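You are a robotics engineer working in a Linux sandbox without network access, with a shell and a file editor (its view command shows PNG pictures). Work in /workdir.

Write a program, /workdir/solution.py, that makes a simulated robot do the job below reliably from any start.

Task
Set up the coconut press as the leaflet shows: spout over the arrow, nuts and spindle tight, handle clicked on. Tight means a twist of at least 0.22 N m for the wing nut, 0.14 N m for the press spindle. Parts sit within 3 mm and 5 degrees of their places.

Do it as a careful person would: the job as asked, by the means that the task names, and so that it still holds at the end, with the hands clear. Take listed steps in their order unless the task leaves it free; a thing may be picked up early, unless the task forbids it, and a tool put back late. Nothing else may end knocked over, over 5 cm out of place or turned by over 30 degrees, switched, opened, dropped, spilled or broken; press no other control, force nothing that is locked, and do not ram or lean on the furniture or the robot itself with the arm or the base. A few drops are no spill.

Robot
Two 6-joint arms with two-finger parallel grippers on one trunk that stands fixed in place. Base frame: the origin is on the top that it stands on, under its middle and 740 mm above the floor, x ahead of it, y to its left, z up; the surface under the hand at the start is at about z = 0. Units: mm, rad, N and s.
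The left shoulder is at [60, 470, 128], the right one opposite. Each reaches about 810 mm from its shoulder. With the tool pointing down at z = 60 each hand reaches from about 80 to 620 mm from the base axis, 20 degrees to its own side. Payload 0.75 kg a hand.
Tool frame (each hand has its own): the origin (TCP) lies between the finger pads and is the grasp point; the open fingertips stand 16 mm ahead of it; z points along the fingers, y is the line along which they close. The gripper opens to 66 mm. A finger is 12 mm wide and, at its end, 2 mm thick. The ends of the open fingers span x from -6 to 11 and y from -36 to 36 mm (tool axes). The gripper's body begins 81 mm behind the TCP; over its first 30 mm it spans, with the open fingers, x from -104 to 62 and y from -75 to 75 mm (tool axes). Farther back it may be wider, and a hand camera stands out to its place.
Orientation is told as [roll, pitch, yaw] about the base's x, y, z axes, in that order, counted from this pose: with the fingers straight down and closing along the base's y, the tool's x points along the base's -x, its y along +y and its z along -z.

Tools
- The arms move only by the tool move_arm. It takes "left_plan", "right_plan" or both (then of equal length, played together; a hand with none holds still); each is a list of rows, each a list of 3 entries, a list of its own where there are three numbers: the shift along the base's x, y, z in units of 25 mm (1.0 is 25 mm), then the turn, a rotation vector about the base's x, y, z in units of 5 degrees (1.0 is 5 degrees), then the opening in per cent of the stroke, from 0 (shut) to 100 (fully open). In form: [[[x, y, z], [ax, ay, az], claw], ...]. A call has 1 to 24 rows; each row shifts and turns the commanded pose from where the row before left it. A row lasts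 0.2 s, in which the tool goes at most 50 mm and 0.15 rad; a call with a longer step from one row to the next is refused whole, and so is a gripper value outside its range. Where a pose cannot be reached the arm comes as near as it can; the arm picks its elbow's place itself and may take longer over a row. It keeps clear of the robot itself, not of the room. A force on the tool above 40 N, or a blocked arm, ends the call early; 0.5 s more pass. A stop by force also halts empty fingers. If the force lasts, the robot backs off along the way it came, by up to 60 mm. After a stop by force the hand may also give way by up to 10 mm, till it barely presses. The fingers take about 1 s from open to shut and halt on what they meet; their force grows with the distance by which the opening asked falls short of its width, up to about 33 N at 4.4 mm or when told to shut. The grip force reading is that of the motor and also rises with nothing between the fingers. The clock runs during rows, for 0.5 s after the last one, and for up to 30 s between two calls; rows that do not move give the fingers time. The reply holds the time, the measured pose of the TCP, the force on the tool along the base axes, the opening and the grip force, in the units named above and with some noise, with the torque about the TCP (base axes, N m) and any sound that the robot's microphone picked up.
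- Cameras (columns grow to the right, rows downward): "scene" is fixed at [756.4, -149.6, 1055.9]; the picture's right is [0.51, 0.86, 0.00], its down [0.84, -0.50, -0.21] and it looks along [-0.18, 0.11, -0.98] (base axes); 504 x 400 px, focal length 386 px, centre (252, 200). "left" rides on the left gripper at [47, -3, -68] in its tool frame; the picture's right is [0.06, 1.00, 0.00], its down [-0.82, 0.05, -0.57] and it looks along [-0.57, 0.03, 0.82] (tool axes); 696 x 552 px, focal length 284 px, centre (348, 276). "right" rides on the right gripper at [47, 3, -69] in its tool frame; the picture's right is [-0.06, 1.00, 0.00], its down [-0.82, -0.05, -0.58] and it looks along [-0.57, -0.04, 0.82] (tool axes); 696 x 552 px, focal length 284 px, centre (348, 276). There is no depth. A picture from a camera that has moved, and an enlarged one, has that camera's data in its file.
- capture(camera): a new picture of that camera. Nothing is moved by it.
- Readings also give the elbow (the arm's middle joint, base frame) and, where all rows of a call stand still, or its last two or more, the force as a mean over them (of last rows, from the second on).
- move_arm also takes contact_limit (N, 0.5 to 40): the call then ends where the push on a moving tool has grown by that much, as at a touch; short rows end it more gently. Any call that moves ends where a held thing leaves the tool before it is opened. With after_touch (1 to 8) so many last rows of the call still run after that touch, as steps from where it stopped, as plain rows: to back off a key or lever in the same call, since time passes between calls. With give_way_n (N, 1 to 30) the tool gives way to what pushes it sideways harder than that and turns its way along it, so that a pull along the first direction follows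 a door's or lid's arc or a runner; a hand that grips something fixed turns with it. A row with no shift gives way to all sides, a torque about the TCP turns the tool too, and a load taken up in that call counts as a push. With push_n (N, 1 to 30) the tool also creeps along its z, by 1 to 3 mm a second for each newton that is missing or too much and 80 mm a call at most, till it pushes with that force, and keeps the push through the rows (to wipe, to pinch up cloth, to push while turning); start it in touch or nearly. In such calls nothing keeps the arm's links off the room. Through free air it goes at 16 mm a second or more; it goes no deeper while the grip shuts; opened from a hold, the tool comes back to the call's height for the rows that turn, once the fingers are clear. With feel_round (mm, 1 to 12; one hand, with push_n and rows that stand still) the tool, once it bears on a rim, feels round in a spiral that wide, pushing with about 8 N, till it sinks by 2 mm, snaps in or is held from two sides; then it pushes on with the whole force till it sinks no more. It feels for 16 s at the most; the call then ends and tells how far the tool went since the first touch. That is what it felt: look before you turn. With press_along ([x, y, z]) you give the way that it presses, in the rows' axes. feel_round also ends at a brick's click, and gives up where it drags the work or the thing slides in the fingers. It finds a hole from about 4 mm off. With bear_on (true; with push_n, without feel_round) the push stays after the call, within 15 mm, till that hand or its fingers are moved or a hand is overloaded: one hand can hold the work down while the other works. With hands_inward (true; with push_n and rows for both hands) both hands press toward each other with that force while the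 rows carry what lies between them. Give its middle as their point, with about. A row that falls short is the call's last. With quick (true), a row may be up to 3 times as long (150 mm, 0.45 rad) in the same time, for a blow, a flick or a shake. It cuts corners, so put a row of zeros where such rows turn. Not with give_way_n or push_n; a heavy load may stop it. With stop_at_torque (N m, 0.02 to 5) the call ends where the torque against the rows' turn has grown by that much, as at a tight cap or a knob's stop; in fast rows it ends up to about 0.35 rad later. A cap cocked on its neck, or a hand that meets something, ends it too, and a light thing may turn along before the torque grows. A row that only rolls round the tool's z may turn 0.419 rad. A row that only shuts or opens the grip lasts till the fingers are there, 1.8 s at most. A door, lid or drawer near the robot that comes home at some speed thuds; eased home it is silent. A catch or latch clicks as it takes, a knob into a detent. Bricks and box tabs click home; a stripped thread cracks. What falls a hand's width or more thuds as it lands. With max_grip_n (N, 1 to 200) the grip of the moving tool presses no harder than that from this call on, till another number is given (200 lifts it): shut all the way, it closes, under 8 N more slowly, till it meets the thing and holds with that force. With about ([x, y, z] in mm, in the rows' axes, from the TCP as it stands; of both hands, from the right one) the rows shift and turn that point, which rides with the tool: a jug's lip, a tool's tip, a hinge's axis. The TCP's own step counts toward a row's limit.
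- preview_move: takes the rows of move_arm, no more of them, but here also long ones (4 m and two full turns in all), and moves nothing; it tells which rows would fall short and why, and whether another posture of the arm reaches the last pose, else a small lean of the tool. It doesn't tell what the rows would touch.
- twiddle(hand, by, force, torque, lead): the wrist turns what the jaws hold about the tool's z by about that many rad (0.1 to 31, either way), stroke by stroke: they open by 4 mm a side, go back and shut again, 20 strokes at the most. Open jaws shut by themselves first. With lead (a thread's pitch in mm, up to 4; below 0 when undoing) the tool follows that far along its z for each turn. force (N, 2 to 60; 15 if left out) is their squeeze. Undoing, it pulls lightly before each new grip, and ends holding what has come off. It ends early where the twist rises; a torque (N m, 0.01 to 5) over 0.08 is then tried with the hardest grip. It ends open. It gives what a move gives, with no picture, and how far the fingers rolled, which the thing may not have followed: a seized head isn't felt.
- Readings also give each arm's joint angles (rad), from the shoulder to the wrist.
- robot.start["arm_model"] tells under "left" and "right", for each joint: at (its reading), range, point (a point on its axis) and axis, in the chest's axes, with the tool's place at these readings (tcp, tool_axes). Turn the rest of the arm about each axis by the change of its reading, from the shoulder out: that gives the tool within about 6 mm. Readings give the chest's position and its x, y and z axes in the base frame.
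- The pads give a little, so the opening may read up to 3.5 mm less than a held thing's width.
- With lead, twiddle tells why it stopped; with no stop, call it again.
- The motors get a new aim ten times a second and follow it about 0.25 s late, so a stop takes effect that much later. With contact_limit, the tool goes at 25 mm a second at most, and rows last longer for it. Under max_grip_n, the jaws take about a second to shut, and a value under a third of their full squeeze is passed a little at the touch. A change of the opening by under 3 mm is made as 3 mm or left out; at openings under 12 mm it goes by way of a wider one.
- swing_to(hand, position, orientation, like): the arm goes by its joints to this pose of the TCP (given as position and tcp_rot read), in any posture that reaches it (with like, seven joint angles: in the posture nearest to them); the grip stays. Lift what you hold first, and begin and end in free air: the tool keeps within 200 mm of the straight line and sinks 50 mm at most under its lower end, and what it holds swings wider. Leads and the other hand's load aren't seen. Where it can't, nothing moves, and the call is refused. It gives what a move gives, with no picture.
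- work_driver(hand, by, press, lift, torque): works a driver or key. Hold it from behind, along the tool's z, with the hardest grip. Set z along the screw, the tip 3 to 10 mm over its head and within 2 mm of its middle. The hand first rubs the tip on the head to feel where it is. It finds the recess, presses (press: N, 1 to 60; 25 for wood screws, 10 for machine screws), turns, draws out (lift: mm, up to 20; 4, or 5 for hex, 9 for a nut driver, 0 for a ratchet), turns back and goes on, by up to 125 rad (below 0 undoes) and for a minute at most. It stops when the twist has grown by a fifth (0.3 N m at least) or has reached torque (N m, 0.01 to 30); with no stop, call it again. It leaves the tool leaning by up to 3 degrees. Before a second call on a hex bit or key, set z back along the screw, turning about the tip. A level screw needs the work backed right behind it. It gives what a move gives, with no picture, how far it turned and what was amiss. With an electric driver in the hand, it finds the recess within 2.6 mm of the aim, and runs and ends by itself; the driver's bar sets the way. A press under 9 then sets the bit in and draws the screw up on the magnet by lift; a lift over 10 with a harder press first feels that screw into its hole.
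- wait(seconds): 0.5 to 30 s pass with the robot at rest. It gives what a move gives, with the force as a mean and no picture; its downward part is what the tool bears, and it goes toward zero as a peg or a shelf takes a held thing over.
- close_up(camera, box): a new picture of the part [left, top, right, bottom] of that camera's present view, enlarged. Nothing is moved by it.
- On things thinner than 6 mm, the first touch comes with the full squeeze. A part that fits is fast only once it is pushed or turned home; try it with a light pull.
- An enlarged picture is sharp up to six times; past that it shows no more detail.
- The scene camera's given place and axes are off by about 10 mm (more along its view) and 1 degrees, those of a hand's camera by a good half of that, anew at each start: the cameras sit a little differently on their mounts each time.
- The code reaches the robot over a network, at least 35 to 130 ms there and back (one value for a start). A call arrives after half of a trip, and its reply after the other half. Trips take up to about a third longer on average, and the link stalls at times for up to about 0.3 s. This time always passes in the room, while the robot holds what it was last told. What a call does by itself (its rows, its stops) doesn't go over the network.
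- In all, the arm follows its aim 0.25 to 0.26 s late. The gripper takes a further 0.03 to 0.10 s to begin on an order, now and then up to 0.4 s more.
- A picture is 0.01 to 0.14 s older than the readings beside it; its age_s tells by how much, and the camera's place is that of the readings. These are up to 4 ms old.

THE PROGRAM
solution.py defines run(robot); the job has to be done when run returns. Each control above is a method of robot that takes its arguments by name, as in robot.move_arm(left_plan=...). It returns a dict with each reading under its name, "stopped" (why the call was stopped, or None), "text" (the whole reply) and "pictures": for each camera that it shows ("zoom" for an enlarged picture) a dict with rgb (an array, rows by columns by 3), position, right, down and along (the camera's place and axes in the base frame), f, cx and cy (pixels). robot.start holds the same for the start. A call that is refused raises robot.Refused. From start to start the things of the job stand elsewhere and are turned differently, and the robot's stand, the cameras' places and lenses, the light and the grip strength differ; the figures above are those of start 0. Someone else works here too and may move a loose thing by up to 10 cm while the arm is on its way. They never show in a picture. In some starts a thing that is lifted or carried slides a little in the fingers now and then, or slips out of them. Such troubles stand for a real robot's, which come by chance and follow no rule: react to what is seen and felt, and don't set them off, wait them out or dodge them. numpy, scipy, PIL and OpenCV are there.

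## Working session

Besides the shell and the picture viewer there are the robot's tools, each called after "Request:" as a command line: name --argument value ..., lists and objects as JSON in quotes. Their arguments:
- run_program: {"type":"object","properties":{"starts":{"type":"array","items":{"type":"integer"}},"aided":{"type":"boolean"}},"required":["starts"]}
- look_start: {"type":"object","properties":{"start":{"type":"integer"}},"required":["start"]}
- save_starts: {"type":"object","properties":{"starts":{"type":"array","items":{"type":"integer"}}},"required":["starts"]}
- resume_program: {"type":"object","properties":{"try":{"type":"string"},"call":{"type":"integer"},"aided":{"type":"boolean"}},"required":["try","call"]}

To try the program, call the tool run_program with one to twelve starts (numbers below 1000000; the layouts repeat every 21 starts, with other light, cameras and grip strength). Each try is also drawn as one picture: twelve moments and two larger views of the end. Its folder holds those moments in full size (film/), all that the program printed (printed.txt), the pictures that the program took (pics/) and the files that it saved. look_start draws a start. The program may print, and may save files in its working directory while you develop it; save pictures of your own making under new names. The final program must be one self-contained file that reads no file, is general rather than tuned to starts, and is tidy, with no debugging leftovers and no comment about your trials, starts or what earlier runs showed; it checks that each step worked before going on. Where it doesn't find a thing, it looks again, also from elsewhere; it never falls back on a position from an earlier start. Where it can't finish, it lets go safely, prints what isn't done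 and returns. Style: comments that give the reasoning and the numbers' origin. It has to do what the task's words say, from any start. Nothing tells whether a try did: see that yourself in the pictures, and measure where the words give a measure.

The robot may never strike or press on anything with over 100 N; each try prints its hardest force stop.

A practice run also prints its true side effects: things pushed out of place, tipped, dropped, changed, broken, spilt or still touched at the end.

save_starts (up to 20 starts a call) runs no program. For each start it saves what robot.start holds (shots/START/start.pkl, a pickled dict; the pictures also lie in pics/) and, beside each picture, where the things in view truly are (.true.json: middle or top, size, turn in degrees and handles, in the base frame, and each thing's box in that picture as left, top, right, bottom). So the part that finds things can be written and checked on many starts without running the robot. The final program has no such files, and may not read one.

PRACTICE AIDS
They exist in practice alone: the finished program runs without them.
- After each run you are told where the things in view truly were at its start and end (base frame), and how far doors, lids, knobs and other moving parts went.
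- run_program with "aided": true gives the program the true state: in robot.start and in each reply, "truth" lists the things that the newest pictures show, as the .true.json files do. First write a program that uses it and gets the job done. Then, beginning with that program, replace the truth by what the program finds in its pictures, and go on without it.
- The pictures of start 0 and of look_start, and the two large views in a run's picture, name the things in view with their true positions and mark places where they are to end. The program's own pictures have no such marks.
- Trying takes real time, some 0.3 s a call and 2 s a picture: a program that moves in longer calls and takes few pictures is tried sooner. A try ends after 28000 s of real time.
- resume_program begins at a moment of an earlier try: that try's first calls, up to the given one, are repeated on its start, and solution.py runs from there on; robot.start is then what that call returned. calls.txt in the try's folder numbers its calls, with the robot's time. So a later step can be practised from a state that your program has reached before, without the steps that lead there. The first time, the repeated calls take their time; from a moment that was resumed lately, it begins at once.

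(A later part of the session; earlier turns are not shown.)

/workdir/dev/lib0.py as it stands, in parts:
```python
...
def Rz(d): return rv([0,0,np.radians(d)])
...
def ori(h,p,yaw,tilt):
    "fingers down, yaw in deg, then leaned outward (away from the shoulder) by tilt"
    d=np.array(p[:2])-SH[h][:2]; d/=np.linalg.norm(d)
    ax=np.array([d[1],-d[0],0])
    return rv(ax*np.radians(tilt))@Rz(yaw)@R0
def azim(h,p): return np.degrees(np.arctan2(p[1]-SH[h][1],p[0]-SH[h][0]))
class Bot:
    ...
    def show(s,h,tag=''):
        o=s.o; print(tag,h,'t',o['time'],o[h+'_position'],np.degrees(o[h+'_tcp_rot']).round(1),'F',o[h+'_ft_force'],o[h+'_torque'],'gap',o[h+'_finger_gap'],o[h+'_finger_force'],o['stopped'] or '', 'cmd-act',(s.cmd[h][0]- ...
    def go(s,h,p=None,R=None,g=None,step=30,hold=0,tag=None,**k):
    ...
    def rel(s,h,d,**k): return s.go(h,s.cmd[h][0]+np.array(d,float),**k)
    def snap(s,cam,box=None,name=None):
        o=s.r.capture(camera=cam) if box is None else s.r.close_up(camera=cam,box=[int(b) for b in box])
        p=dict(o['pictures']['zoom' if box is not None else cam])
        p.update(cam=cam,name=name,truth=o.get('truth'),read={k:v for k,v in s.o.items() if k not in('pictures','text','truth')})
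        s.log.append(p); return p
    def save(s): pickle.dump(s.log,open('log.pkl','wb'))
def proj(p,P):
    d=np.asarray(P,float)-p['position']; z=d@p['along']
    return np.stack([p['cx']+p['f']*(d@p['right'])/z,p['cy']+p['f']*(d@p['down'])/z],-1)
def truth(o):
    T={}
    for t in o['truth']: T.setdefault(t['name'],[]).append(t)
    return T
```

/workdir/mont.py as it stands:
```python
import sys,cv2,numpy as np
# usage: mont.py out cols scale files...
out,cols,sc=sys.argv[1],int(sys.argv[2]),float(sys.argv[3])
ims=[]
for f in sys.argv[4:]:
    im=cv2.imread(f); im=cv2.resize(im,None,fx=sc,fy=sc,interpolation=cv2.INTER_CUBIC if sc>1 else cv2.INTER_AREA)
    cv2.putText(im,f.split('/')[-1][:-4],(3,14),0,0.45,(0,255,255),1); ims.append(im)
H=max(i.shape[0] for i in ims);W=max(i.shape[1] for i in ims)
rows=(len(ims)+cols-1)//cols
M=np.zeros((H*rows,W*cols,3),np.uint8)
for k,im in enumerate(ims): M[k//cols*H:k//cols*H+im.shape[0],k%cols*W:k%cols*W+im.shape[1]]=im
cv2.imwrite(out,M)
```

View /workdir/tmp/a.png

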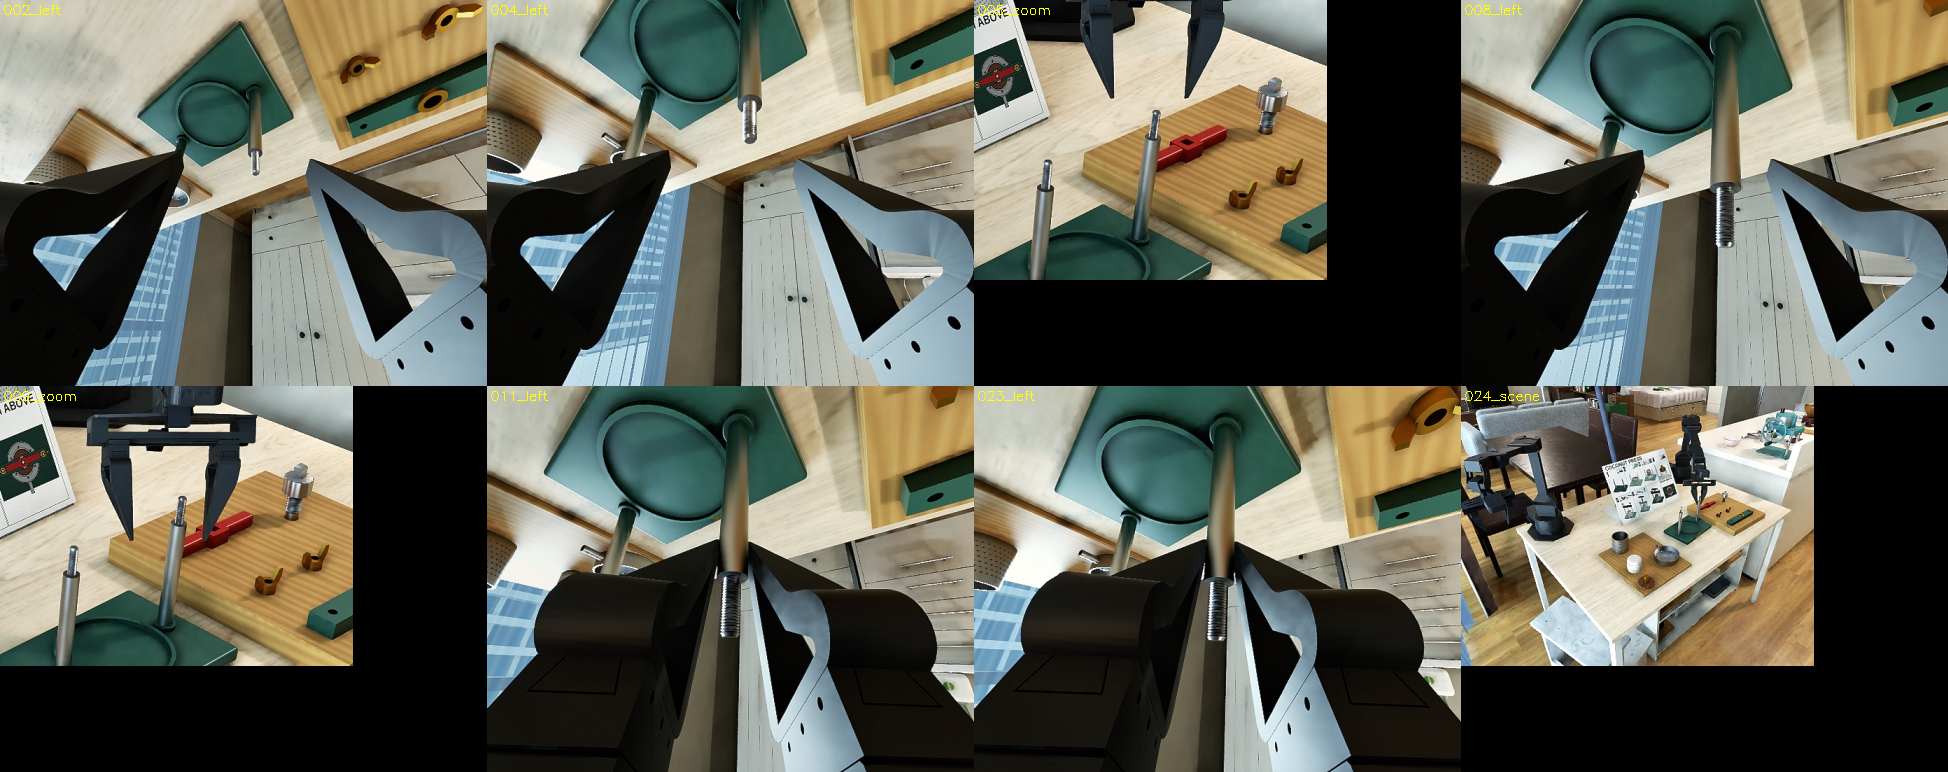

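```bash
cd /workdir
cat > dev/t2.py <<'E'
def run(robot):
    b=Bot(robot); T=truth(robot.start)
    def at(p,z): return np.array([p[0],p[1],z],float)
    def zoom(h,p,P,size,name):
        uv=proj(p,P); d=np.linalg.norm(P-p['position']); r=max(58,size*0.6*p['f']/d+25)
        r=min(r,340); uv=np.clip(uv,[r,r*0.793],[696-r,552-r*0.793])
        b.snap(h,[uv[0]-r,uv[1]-r*.793,uv[0]+r,uv[1]+r*.793],name=name)
    def view(h,name,k,back,z,dyaw,tilt,size,zc=None,side=0):
        t=T[name][k]; P=np.array(t['centre'])
        if zc: P[2]=zc
        a=azim(h,P); u=Rz(a+dyaw)[:,0]
        p=at(P,z)-back*u+side*Rz(a+dyaw)[:,1]
        b.go(h,p,ori(h,p,a+dyaw,tilt),hold=3); b.show(h,name)
        pic=b.snap(h,name=name); zoom(h,pic,P,size,name)
    h='left'
    view(h,'red press handle',0,20,140,0,0,120)
    view(h,'red press handle',0,10,90,50,0,60)
    view(h,'press spindle',0,70,120,0,0,70,65)
    view(h,'press spindle',0,60,90,60,15,70,65)
    view(h,'press spindle',0,0,130,0,0,70,65)
    view(h,'wing nut',1,25,80,0,0,40)
    view(h,'wing nut',1,-10,90,0,0,40)
    view(h,'wing nut',1,25,80,80,0,40)
    view(h,'cross beam',0,60,130,0,10,176)
    view(h,'cross beam',0,25,90,20,15,60)
    b.rel(h,[-60,0,130])
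    view(h,'coconut press base',0,120,230,0,0,200)
    view(h,'coconut press base',0,100,210,40,10,200)
    view(h,'coconut press base',0,60,230,-20,20,200)
    view(h,'coconut press base',0,140,150,40,10,200)
    b.rel(h,[0,0,70]); b.go(h,[350,300,250],ori(h,[350,300],0,0))
    h='right'
    view(h,'pierced basket',0,0,170,0,0,90)
    view(h,'pierced basket',0,-30,150,0,0,90)
    view(h,'pressing plate',0,40,110,0,0,64)
    view(h,'pressing plate',0,60,90,30,10,64)
    view(h,'drip pan',0,60,130,0,10,130)
    view(h,'drip pan',0,20,110,0,20,130)
    view(h,'drip pan',0,70,100,50,20,130)
    view(h,'grated coconut bundle',0,70,120,0,25,60)
    b.save()
E
cat dev/lib0.py dev/t2.py > solution.py
```

```text
(no output)
```

Request:
run_program --starts '[0]' --aided true

```text
start 0: the program ran to its end; ended at 63 s after 69 calls; force stops 0; side effects: none; picture: runs/007_start0/film.png
truly, at the start (base frame, mm): coconut press base middle [500.0, 50.0, 80.0], turned 90.0 degrees; drip pan middle [614.0, -185.0, 23.0], turned 90.0 degrees; pierced basket middle [363.0, -310.0, 40.0], turned 53.0 degrees; grated coconut bundle middle [635.0, -81.0, 28.0], turned 158.0 degrees; pressing plate middle [571.0, -330.0, 28.0], turned -142.0 degrees; cross beam middle [639.0, 299.0, 41.0], turned 84.0 degrees; wing nut middle [553.0, 243.0, 40.0], turned 84.0 degrees; wing nut middle [561.0, 318.0, 40.0], turned 84.0 degrees; press spindle middle [489.0, 396.0, 49.0], turned 84.0 degrees; red press handle middle [457.0, 289.0, 37.0], turned 84.0 degrees; coconut press leaflet middle [186.0, 49.0, 133.0], turned 89.0 degrees; press parts rack middle [542.0, 330.0, 15.0], turned 84.0 degrees; press parts board middle [544.0, -240.0, 5.0], turned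 90.0 degrees
truly, at the end (base frame, mm): coconut press base middle [500.0, 50.0, 80.0], turned 90.0 degrees; drip pan middle [614.0, -185.0, 23.0], turned 90.0 degrees; pierced basket middle [363.0, -310.0, 40.0], turned 53.0 degrees; grated coconut bundle middle [635.0, -81.0, 28.0], turned 158.0 degrees; pressing plate middle [571.0, -330.0, 28.0], turned -142.0 degrees; cross beam middle [639.0, 299.0, 41.0], turned 84.0 degrees; wing nut middle [553.0, 243.0, 40.0], turned 84.0 degrees; wing nut middle [561.0, 318.0, 40.0], turned 84.0 degrees; press spindle middle [489.0, 396.0, 49.0], turned 84.0 degrees; red press handle middle [457.0, 289.0, 37.0], turned 84.0 degrees; press parts board middle [544.0, -240.0, 5.0], turned 90.0 degrees; press parts rack middle [542.0, 330.0, 15.0], turned 84.0 degrees; coconut press leaflet middle [186.0, 49.0, 133.0], turned 89.0 degrees
 cmd-act [ 5.2  2.3 -0.7]
wing nut left t 16.0 [533.4, 327.4, 79.5] [ -0.9   0.4 -16.3] F [-4.9, 1.8, -0.5] [-0.04, -0.03, 0.03] gap 65.9 0.1  cmd-act [ 3.7 -2.1  0.5]
wing nut left t 17.7 [567.5, 317.3, 88.3] [ -0.9   0.4 -16.5] F [-6.1, 2.9, -0.7] [-0.03, -0.01, -0.01] gap 65.9 0.1  cmd-act [ 3.1 -2.2  1.7]
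wing nut left t 21.4 [548.6, 298.4, 69.4] [ 1.5 -0.6 63. ] F [5.1, -0.3, -0.3] [0.03, -0.04, -0.04] gap 65.9 0.1  cmd-act [ 1.1 -2.7 10.6]
cross beam left t 25.1 [576.2, 315.1, 112.3] [ -1.   -7.7 -16.4] F [0.0, -0.5, -2.2] [0.02, 0.02, 0.04] gap 65.9 0.1  cmd-act [ 5.3  0.9 17.7]
cross beam left t 27.3 [608.0, 303.0, 87.4] [ -5.6 -13.2   4.1] F [-6.1, 2.8, -0.7] [0.0, 0.08, -0.08] gap 65.9 0.0  cmd-act [ 6.  -5.5  2.6]
coconut press base left t 31.8 [410.9, 133.8, 228.8] [ -0.9   0.4 -43.3] F [-4.9, 5.4, -2.6] [-0.04, 0.01, 0.05] gap 65.9 0.2  cmd-act [ 2.3 -0.9  1.2]
coconut press base left t 34.3 [400.5, 56.9, 211.8] [-7.7 -7.1 -3.1] F [1.5, -1.7, 2.3] [0.03, 0.06, -0.05] gap 65.9 0.1  cmd-act [-0.3 -0.5 -1.8]
coconut press base left t 37.4 [472.1, 101.3, 215.6] [  5.8 -17.  -64.2] F [3.9, -4.4, -0.1] [0.03, 0.04, 0.06] gap 65.9 0.1  cmd-act [ 1.3  2.5 14.4]
coconut press base left t 40.5 [361.2, 60.8, 141.3] [-6.9 -6.  -3.2] F [4.7, -4.2, 0.5] [0.07, -0.04, -0.05] gap 65.9 0.0  cmd-act [-0.9 -1.8  8.7]
pierced basket right t 46.8 [364.1, -310.7, 171.4] [ 1.1  0.5 27.5] F [4.6, 2.7, 1.3] [-0.07, -0.02, -0.07] gap 65.9 0.0  cmd-act [-1.1  0.7 -1.4]
pierced basket right t 48.5 [385.6, -300.2, 152.3] [ 1.1  0.4 27.5] F [-2.9, -1.5, -0.8] [-0.02, 0.02, 0.01] gap 65.9 0.0  cmd-act [ 3.9  4.2 -2.3]
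pressing plate right t 51.0 [528.6, -339.9, 108.9] [ 1.   0.6 15.5] F [-5.6, -2.6, -1.6] [0.04, -0.04, 0.05] gap 65.9 0.0  cmd-act [ 3.8 -0.7  1.1]
pressing plate right t 53.3 [527.1, -370.9, 83.5] [-3.5 -7.3 45.4] F [5.6, 1.0, 0.2] [-0.04, 0.05, -0.02] gap 65.9 0.0  cmd-act [ 1.7 -1.8  6.5]
drip pan right t 55.9 [556.8, -213.5, 128.7] [ 1.  -9.3 27.3] F [-6.0, -3.1, -1.7] [0.01, 0.01, 0.06] gap 65.9 0.0  cmd-act [3.8 1.1 1.3]
drip pan right t 57.6 [594.0, -195.1, 111.8] [  0.9 -19.6  27. ] F [-1.2, 0.3, 1.2] [-0.03, 0.04, -0.05] gap 65.9 0.1  cmd-act [ 2.2  1.  -1.8]
drip pan right t 60.5 [594.7, -251.5, 86.6] [-13.6 -10.7  78.6] F [6.7, 2.6, -0.8] [0.01, 0.03, -0.06] gap 65.9 0.1  cmd-act [ 3.8 -1.8 13.4]
grated coconut bundle right t 63.2 [574.2, -121.9, 116.8] [  1.  -24.1  34.3] F [-5.1, -3.6, -1.3] [-0.04, 0.03, 0.04] gap 65.9 0.0  cmd-act [2.8 1.7 3.2]
```

```bash
cd /workdir; d=$(ls -d runs/* | tail -1); python3 mont.py tmp/a.png 4 0.7 $(ls $d/pics/*zoom.png | head -12); python3 mont.py tmp/b.png 4 0.7 $(ls $d/pics/*zoom.png | tail -10)
```

```text
(no output)
```

View /workdir/tmp/a.png

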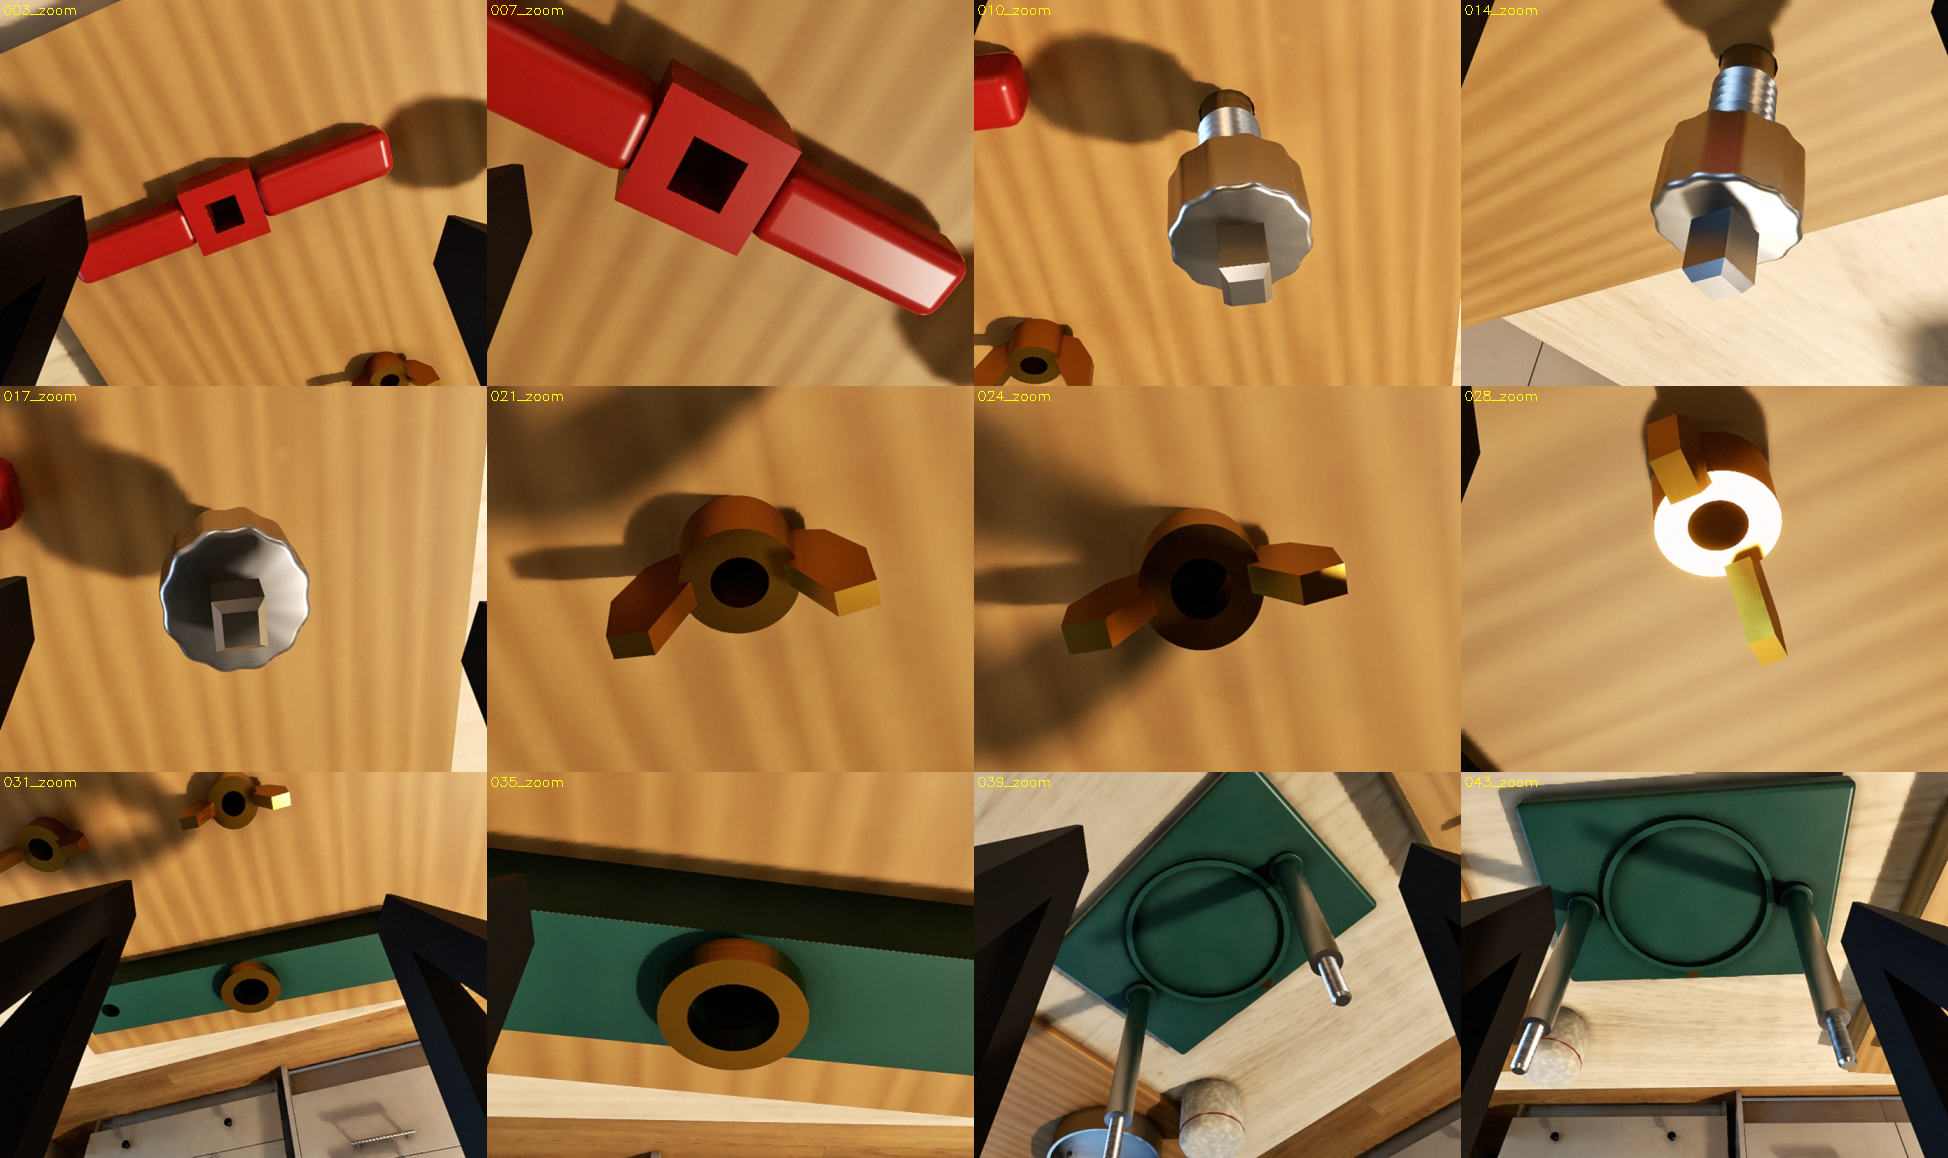

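View /workdir/tmp/b.png

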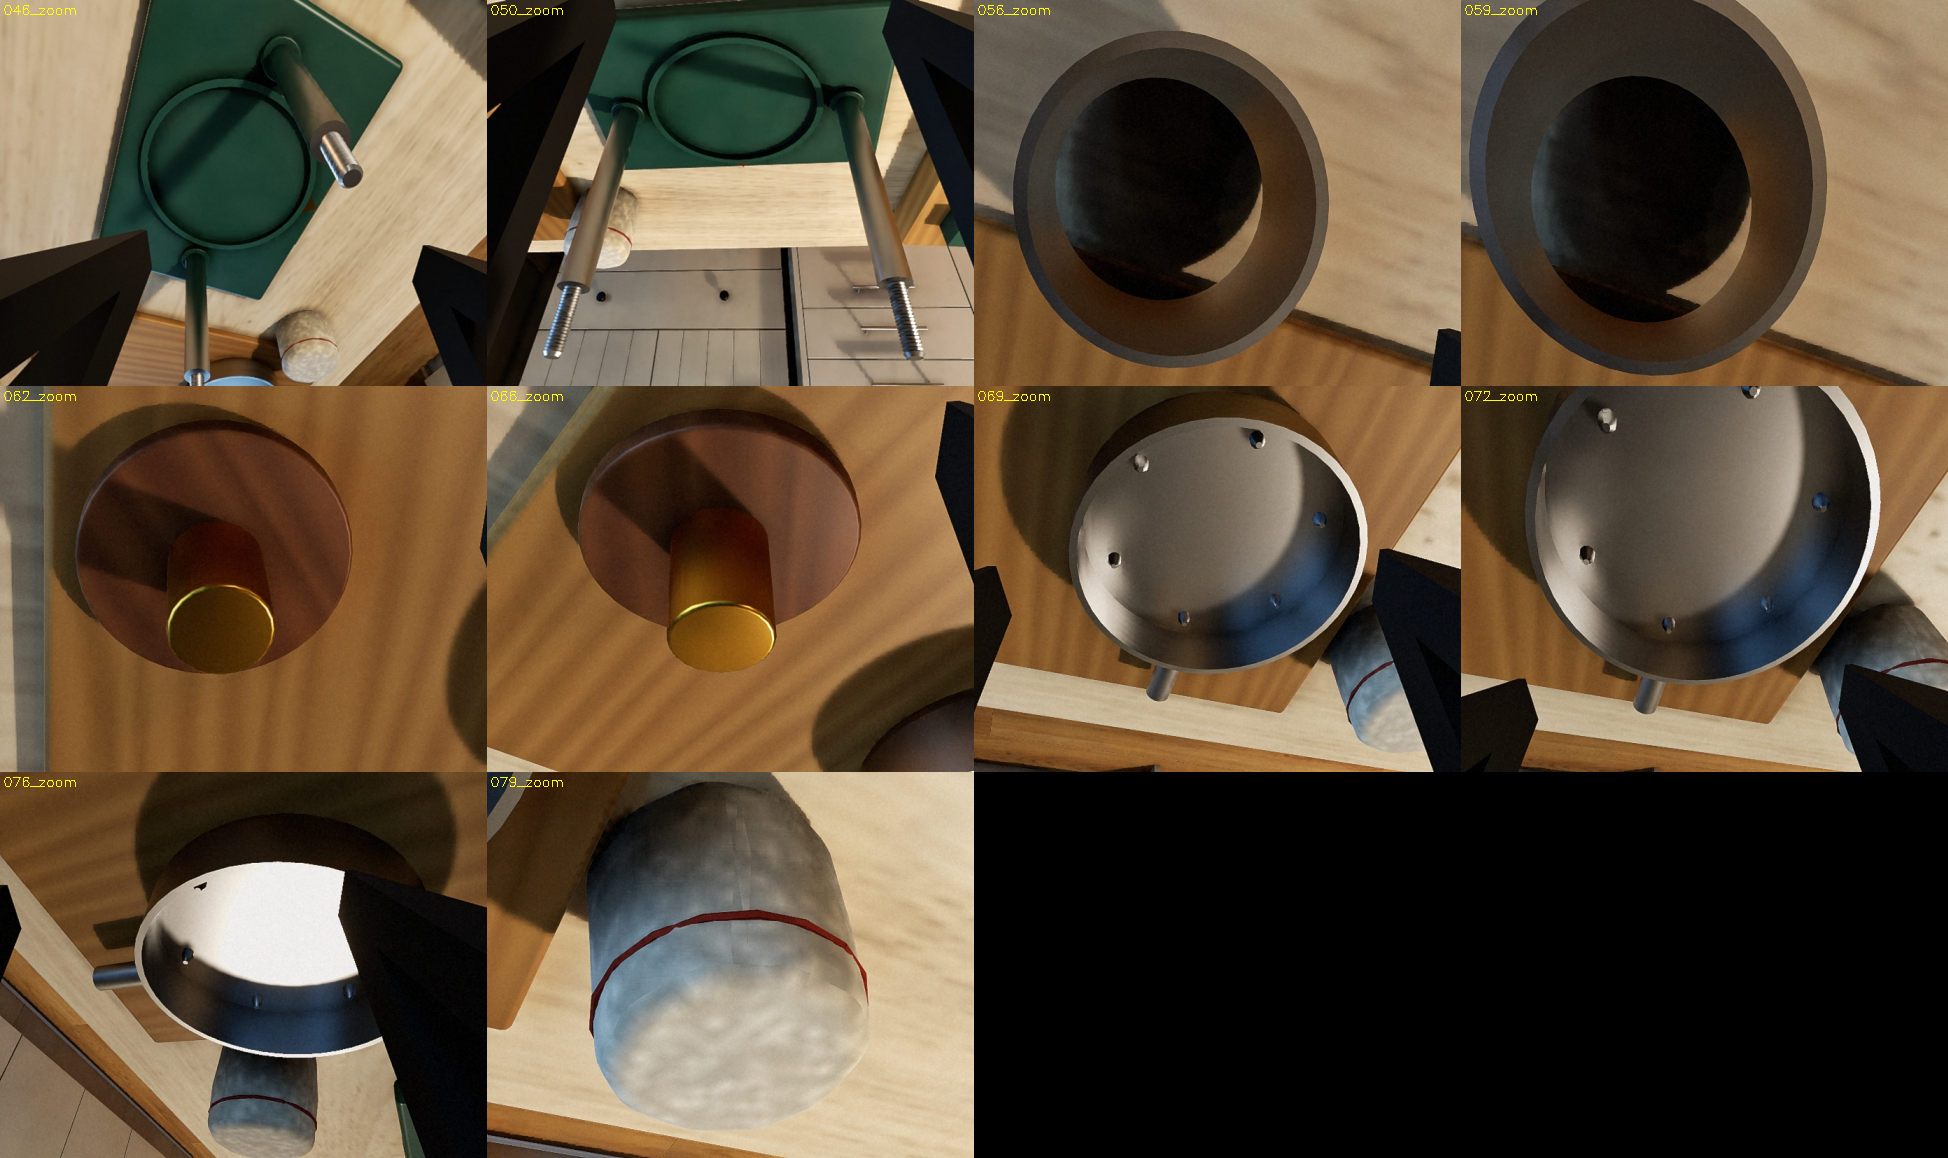

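```bash
cd /workdir
cat > dev/vis.py <<'E'
import numpy as np, cv2
from scipy.spatial.transform import Rotation


def unit(v):
    v = np.asarray(v, float)
    return v / np.maximum(np.linalg.norm(v, axis=-1, keepdims=True), 1e-12)


def turn(vec):
    return Rotation.from_rotvec(np.array(vec, float)).as_matrix()


def rotvec(R):
    return Rotation.from_matrix(R).as_rotvec()


def Rz(deg):
    return turn([0, 0, np.radians(deg)])


def frame(R=None, p=(0, 0, 0)):
    T = np.eye(4)
    if R is not None:
        T[:3, :3] = R
    T[:3, 3] = p
    return T


def inv(T):
    return frame(T[:3, :3].T, -T[:3, :3].T @ T[:3, 3])


def apply(T, P):
    return np.asarray(P, float) @ T[:3, :3].T + T[:3, 3]


def yaw_of(T):
    return np.degrees(np.arctan2(T[1, 0] - T[0, 1], T[0, 0] + T[1, 1]))


def tilt_of(T):
    return np.degrees(np.arccos(np.clip(T[2, 2], -1, 1)))


class Shape:
    """The edges that a part shows and the solids that hide them, in its own frame."""

    def __init__(self):
        self.rings, self.lines, self.rods, self.tubes, self.boxes = [], [], [], [], []

    def ring(self, r, z, x=0., y=0., fillet=0.):
        self.rings.append((x, y, z, r, fillet))

    def line(self, a, b):
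        self.lines.append((np.array(a, float), np.array(b, float)))

    def loop(self, pts):
        for a, b in zip(pts, pts[1:] + pts[:1]):
            self.line(a, b)

    def rod(self, a, b, r):
        self.rods.append((np.array(a, float), np.array(b, float), r))

    def tube(self, r, z0, z1, bore=0., x=0., y=0.):
        self.tubes.append((x, y, r, bore, z0, z1))

    def box(self, lo, hi):
        self.boxes.append((np.array(lo, float), np.array(hi, float)))

    def cylinder(self, r, z0, z1, bore=0., x=0., y=0., foot=True, top=True):
        self.tube(r, z0, z1, bore, x, y)
        self.rod((x, y, z0), (x, y, z1), r)
        if top:
            self.ring(r, z1, x, y)
        if foot:
            self.ring(r, z0, x, y)
        if bore:
            self.ring(bore, z1, x, y)

    def block(self, lo, hi, fillet=0.):
        (x0, y0, z0), (x1, y1, z1) = np.add(lo, fillet), np.subtract(hi, fillet)
        edges = [((x0, y, z), (x1, y, z)) for y in (y0, y1) for z in (z0, z1)]
        edges += [((x, y0, z), (x, y1, z)) for x in (x0, x1) for z in (z0, z1)]
        edges += [((x, y, z0), (x, y, z1)) for x in (x0, x1) for y in (y0, y1)]
        for a, b in edges:
            self.rod(a, b, fillet) if fillet else self.line(a, b)
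        self.box(np.add(lo, .3 * fillet), np.subtract(hi, .3 * fillet))

    def outline(self, eye, step, counts=None):
        """Points on the edges as seen from eye, their tangents and the number of their edge."""
        P, T = [], []

        def count(length):
            return counts[len(P)] if counts is not None else max(2, int(round(length / step)))

        def straight(a, b):
            n = count(np.linalg.norm(b - a))
            P.append(a + np.outer((np.arange(n) + .5) / n, b - a))
            T.append(np.tile(unit(b - a), (n, 1)))

        for x, y, z, r, fillet in self.rings:
            n = count(max(2 * np.pi * r, 10 * step))
            a = (np.arange(n) + .5) * 2 * np.pi / n
            out = np.stack([np.cos(a), np.sin(a), 0 * a], 1)
            tangent = np.stack([-np.sin(a), np.cos(a), 0 * a], 1)
            p = out * (r - abs(fillet)) + (x, y, z - fillet)
            if fillet:
                side = unit(np.cross(tangent, eye - p))
                side *= np.sign((side * (out + (0, 0, np.sign(fillet)))).sum(1))[:, None]
                p = p + abs(fillet) * side
            P.append(p)
            T.append(tangent)
        for a, b in self.lines:
            straight(a, b)
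        for a, b, r in self.rods:
            axis = unit(b - a)
            off = eye - a - axis * ((eye - a) @ axis)
            c = min(r / max(np.linalg.norm(off), 1e-6), 1.)
            for sign in (1, -1):
                side = r * (c * unit(off) + sign * np.sqrt(1 - c * c) * np.cross(axis, unit(off)))
                straight(a + side, b + side)
        return np.vstack(P), np.vstack(T), np.repeat(np.arange(len(P)), [len(p) for p in P])

    def hides(self, P, eye, skin=.12):
        """Which of the points P lie behind one of the solids."""
        d = eye - P
        d = np.where(np.abs(d) < 1e-9, 1e-9, d)
        hidden = np.zeros(len(P), bool)
        for lo, hi in self.boxes:
            t0, t1 = (lo + skin - P) / d, (hi - skin - P) / d
            hidden |= np.maximum(np.minimum(t0, t1).max(1), 0) < np.minimum(np.maximum(t0, t1).min(1), 1)
        a = (d[:, :2] ** 2).sum(1)
        for x, y, r, bore, z0, z1 in self.tubes:
            q = P[:, :2] - (x, y)
            mid = -(q * d[:, :2]).sum(1) / a
            miss = (q ** 2).sum(1) - a * mid ** 2

            def span(radius):
                half = np.sqrt(np.maximum(radius ** 2 - miss, 0) / a)
                return mid - half, mid + half

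            t0, t1 = (z0 + skin - P[:, 2]) / d[:, 2], (z1 - skin - P[:, 2]) / d[:, 2]
            o0, o1 = span(r - skin)
            lo = np.maximum(np.maximum(np.minimum(t0, t1), o0), 0)
            hi = np.minimum(np.minimum(np.maximum(t0, t1), o1), 1)
            hit = lo < hi
            if bore:
                i0, i1 = span(bore + skin)
                hit &= (lo < i0) | (hi > i1)
            hidden |= hit
        return hidden


class Picture:
    def __init__(self, data):
        self.rgb = np.asarray(data['rgb'])
        self.f, self.c = data['f'], np.array([data['cx'], data['cy']]) - .5
        R = np.stack([data['right'], data['down'], data['along']], 1)
        self.read = frame(Rotation.from_matrix(R).as_matrix(), data['position'])
        self.size = np.array(self.rgb.shape[1::-1])
        # On a log scale an edge in the shade counts like one in the light.
        self.log = np.log(self.rgb.astype(np.float32) + 25)
        self.cache = {}

    def project(self, P):
        return self.c + self.f * P[..., :2] / np.maximum(P[..., 2:], 1e-3)

    def gradients(self, blur):
        if blur not in self.cache:
            im = cv2.GaussianBlur(self.log, (0, 0), blur)
            self.cache[blur] = [cv2.Sobel(im, -1, *d, scale=blur / 8 * 2.5) for d in ((1, 0), (0, 1))]
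        return self.cache[blur]

    def directions(self, blur):
        """Each pixel's edge direction as a doubled angle, of length 1 where the edge is clear."""
        gx, gy = self.gradients(blur)
        z = (gx * gx - gy * gy).sum(2) + 2j * (gx * gy).sum(2)
        return (z / (np.abs(z) + .12 ** 2)).astype(np.complex64)

    def edges_across(self, uv, normal, reach, blur):
        """Edge strength along each normal, from -reach to reach pixels."""
        s = np.arange(-reach - 1, reach + 2, dtype=np.float32)
        at = (uv[:, None] + s[None, :, None] * normal[:, None]).astype(np.float32)
        gx, gy = (cv2.remap(g, at[..., 0], at[..., 1], cv2.INTER_CUBIC) for g in self.gradients(blur))
        nx, ny = normal[:, 0, None, None], normal[:, 1, None, None]
        across = ((gx * nx + gy * ny) ** 2).sum(2)
        along = ((gy * nx - gx * ny) ** 2).sum(2)
        return np.sqrt(np.maximum(across - 3 * along, 0)), s


def visible(pic, shape, T, others=(), px=6., counts=None, keep=None):
    """The shape's edge points (own frame) that the picture shows; T is its pose in the camera."""
    eye = inv(T)[:3, 3]
    P, tangent, tag = shape.outline(eye, max(px * np.linalg.norm(eye) / pic.f, .3), counts)
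    C = apply(T, P)
    uv = pic.project(C)
    normal = pic.project(C + .05 * tangent @ T[:3, :3].T) - uv
    normal = unit(normal[:, ::-1] * (1, -1))
    ok = (C[:, 2] > 10) & (uv > 3).all(1) & (uv < pic.size - 4).all(1) & ~shape.hides(P, eye)
    for other, To in others:
        ok[ok] = ~other.hides(apply(inv(To), C[ok]), inv(To)[:3, 3])
    return P, uv, normal, tag, ok


def nearest_edges(pic, uv, normal, reach, blur):
    """For each point the offset to the likeliest edge along its normal, and a weight."""
    g, s = pic.edges_across(uv, normal, int(np.ceil(reach)), blur)
    mid = g[:, 1:-1]
    peak = (mid >= g[:, :-2]) & (mid > g[:, 2:])
    clear = mid ** 2 / (mid ** 2 + .08 ** 2)
    merit = peak * clear * mid ** .25 * np.exp(-.5 * (s[1:-1] / (.6 * reach)) ** 2)
    k, rows = merit.argmax(1), np.arange(len(uv))
    a, b, c = g[rows, k], g[rows, k + 1], g[rows, k + 2]
    offset = s[k + 1] + np.clip(.5 * (a - c) / np.minimum(a - 2 * b + c, -1e-9), -.5, .5)
    return offset, peak[rows, k] * clear[rows, k]


def shift_search(pic, uv, normal, reach, blur):
    """Match of the outline at each shift of up to reach pixels."""
    cell = max(1, int(blur))
    key = ('field', blur)
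    if key not in pic.cache:
        pic.cache[key] = pic.directions(blur)[::cell, ::cell]
    r = int(reach / cell)
    field = np.pad(pic.cache[key], r + 1)
    want = np.conj((normal[:, 0] + 1j * normal[:, 1]) ** 2).astype(np.complex64)
    total = np.zeros((2 * r + 1, 2 * r + 1), np.float32)
    for (u, v), w in zip(np.round(uv / cell).astype(int) + 1, want):
        total += (field[v:v + 2 * r + 1, u:u + 2 * r + 1] * w).real
    total /= max(len(uv), 1)
    v, u = np.unravel_index(total.argmax(), total.shape)
    return total[v, u], np.array([u - r, v - r]) * cell
E
cat > dev/geo.py <<'E'
import sys,pickle; sys.path.insert(0,'/workdir/dev')
from vis import *
from scipy.optimize import least_squares
np.set_printoptions(precision=2,suppress=True,linewidth=160)
def draw(pic,shape,T,others=(),im=None,col=(0,255,0),px=4):
    im=pic.rgb[:,:,::-1].copy() if im is None else im
    P,uv,n,tag,ok=visible(pic,shape,T,others,px)
    for u in uv[ok]: cv2.circle(im,(int(round(u[0]*16)),int(round(u[1]*16))),10,col,-1,cv2.LINE_AA,4)
    return im
def mont(ims,out,cols=3,sc=1):
    ims=[cv2.resize(i,None,fx=sc,fy=sc,interpolation=cv2.INTER_AREA) if sc!=1 else i for i in ims]
    H=max(i.shape[0] for i in ims);W=max(i.shape[1] for i in ims)
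    rows=(len(ims)+cols-1)//cols
    M=np.zeros((H*rows,W*cols,3),np.uint8)
    for k,im in enumerate(ims): M[k//cols*H:k//cols*H+im.shape[0],k%cols*W:k%cols*W+im.shape[1]]=im
    cv2.imwrite(out,M)
def nudge(T,x): return T@frame(turn(x[:3]),x[3:6])
def coarse(pic,shape,T,reach=150,blur=3):
    best=None
    for it in range(2):
      for s in (0.9,0.93,0.96,1,1.04,1.08,1.12) if it==0 else (0.98,1,1.02):
        for roll in (-4,-2,0,2,4) if it==0 else (-1,0,1):
            T1=frame(turn(unit(T[:3,3])*np.radians(roll)))@T; T1[:3,3]*=s
            P,uv,n,tag,ok=visible(pic,shape,T1,px=10)
            sc,d=shift_search(pic,uv[ok],n[ok],reach,blur)
            if best is None or sc>best[0]:
                c=uv[ok].mean(0); a=unit(np.r_[(c-pic.c)/pic.f,1]); b=unit(np.r_[(c+d-pic.c)/pic.f,1])
                best=(sc,frame(turn(np.cross(a,b)))@T1)
      T=best[1]; reach=30; best0=best; best=None
    return best0
def fit(pics,Ts,make,dims,free,sched=(14,10,7,5,4,3,3),rot_sd=0.05,verbose=True):
    "joint fit of the poses and free dims"
    dims=dict(dims); T0=[T.copy() for T in Ts]; d0=dict(dims)
    for reach in sched:
        shape=make(dims); A=[];B=[]; nv=len(pics); nf=len(free)
        H=np.zeros((6*nv+nf,)*2); g=np.zeros(6*nv+nf); stats=[]
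        for i,(pic,T) in enumerate(zip(pics,Ts)):
            P,uv,n,tag,ok=visible(pic,shape,T,px=4); counts=np.bincount(tag)
            off,w=nearest_edges(pic,uv[ok],n[ok],reach,1. if reach<6 else 1.5)
            J=np.zeros((ok.sum(),6*nv+nf))
            for k in range(6):
                x=np.zeros(6); x[k]=1e-4
                J[:,6*i+k]=((pic.project(apply(nudge(T,x),P[ok]))-uv[ok])*n[ok]).sum(1)/1e-4
            for k,name in enumerate(free):
                d=dict(dims); d[name]+=1e-3
                P2=make(d).outline(inv(T)[:3,3],1,counts)[0]
                J[:,6*nv+k]=((pic.project(apply(T,P2[ok]))-uv[ok])*n[ok]).sum(1)/1e-3
            A.append((J,off,w))
            stats.append((round(float((w*(abs(off)<1.5)).mean()),2),round(float(np.sqrt(np.average(np.minimum(off**2,2.25),weights=w*(abs(off)<1.5)+1e-9))),2)))
        J=np.vstack([a[0] for a in A]); off=np.concatenate([a[1] for a in A]); w=np.concatenate([a[2] for a in A])
        pr=np.zeros(6*nv+nf); pe=np.zeros(6*nv+nf)
        for i in range(nv):
            pr[6*i:6*i+3]=10/rot_sd**2; pe[6*i:6*i+3]=rotvec(Ts[i][:3,:3].T@T0[i][:3,:3]); pr[6*i+3:6*i+6]=0.01
        pr[6*nv:]=2.; pe[6*nv:]=[d0[k]-dims[k] for k in free]
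        x=np.zeros(6*nv+nf)
        for it in range(6):
            r=off-J@x; ww=w/(1+(r/(reach*(0.5 if it<2 else 0.2)))**2)**2
            H=J.T@(J*ww[:,None])+np.diag(pr); x=np.linalg.solve(H,J.T@(ww*off)+pr*pe)
        Ts=[nudge(T,x[6*i:6*i+6]) for i,T in enumerate(Ts)]
        for k,name in enumerate(free): dims[name]+=x[6*nv+k]
    sd=np.sqrt(np.diag(np.linalg.inv(H)))[6*nv:]
    if verbose: print('  '.join(f'{k}={dims[k]:.2f}({s:.2f})' for k,s in zip(free,sd))); print(stats)
    return Ts,dims
def true_pose(t):
    return frame(Rz(t['yaw']),[t['centre'][0],t['centre'][1],t['foot_top_z'][0]])
def load(run,name,zoom=True,k=0):
    L=pickle.load(open(f'/workdir/runs/{run}/log.pkl','rb')); out=[]
    for p in L:
        if p['name']==name and (zoom is None or (p['f']>290)==zoom):
            pic=Picture(p); pic.data=p; out.append(pic)
    return out
def truths(start):
    import json; T={}
    for c in('scene','left','right'):
        for t in json.load(open(f'/workdir/shots/{start}/pics/000_{c}.true.json'))['things']:
            l=T.setdefault(t['name'],[])
            if not any(x['centre']==t['centre'] for x in l): l.append(t)
    return T
E
cat > dev/g1.py <<'E'
from geo import *
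def make(d):
    s=Shape()
    s.block((-100,-70,0),(100,70,d['h']),d['fil'])
    s.cylinder(d['ro'],d['h'],d['rz'],bore=d['ri']); s.ring(d['ri'],d['h'])
    for x in(-d['px'],d['px']):
        s.cylinder(d['pr'],d['cz'],d['sz'],x=x,foot=False)
        s.cylinder(d['cr'],d['h'],d['cz'],x=x,foot=False)
        s.cylinder(d['sr'],d['sz'],d['tz']-1,x=x,top=False); s.ring(d['tr'],d['tz'],x=x)
    return s
dims=dict(h=12,fil=2.,ro=58,ri=54,rz=18,px=75,pr=8,sz=135,cz=16,cr=11,sr=4,tz=160,tr=3)
pics=load('007_start0','coconut press base'); W=true_pose(truths(0)['coconut press base'][0])
Ts=[]
for p in pics:
    sc,T=coarse(p,make(dims),inv(p.read)@W,80); print(sc); Ts.append(T)
Ts,dims=fit(pics,Ts,make,dims,[k for k in dims if k not in('tz','fil')],sched=(20,14,14,10,10,7,5,4,3,3))
Ts,dims=fit(pics,Ts,make,dims,list(dims),sched=(5,4,3,3))
for p,T in zip(pics,Ts):
    C=W@inv(T); print(C[:3,3]-p.read[:3,3],np.degrees(rotvec(C[:3,:3]@p.read[:3,:3].T)))
mont([draw(p,make(dims),T) for p,T in zip(pics,Ts)],'/workdir/tmp/a.png',2)
E
cd dev; time python3 g1.py
```

```text
0.731287
0.7057555
0.5907419
0.5758601
h=12.52(0.15)  ro=58.25(0.03)  ri=54.13(0.03)  rz=17.53(0.15)  px=73.82(0.04)  pr=7.53(0.02)  sz=132.64(0.18)  cz=16.92(0.22)  cr=11.31(0.06)  sr=3.15(0.05)  tr=2.92(0.08)
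[(0.86, 0.51), (0.77, 0.5), (0.8, 0.49), (0.51, 0.64)]
h=13.05(0.21)  fil=2.22(0.10)  ro=58.21(0.03)  ri=54.10(0.03)  rz=18.05(0.18)  px=73.67(0.04)  pr=7.53(0.02)  sz=132.15(0.22)  cz=17.77(0.23)  cr=11.28(0.06)  sr=2.84(0.04)  tz=159.74(0.25)  tr=2.93(0.08)
[(0.87, 0.48), (0.77, 0.45), (0.81, 0.52), (0.54, 0.61)]
[3.54 1.09 7.87] [ 5.26  0.82 -3.78]
[3.64 3.44 2.24] [ 5.56 -0.2  -3.88]
[3.01 1.99 4.82] [ 6.05  0.14 -3.99]
[ 7.53  8.3  -0.44] [ 4.83 -0.29 -5.44]
real	0m3.072s
user	0m4.483s
sys	0m0.177s
```

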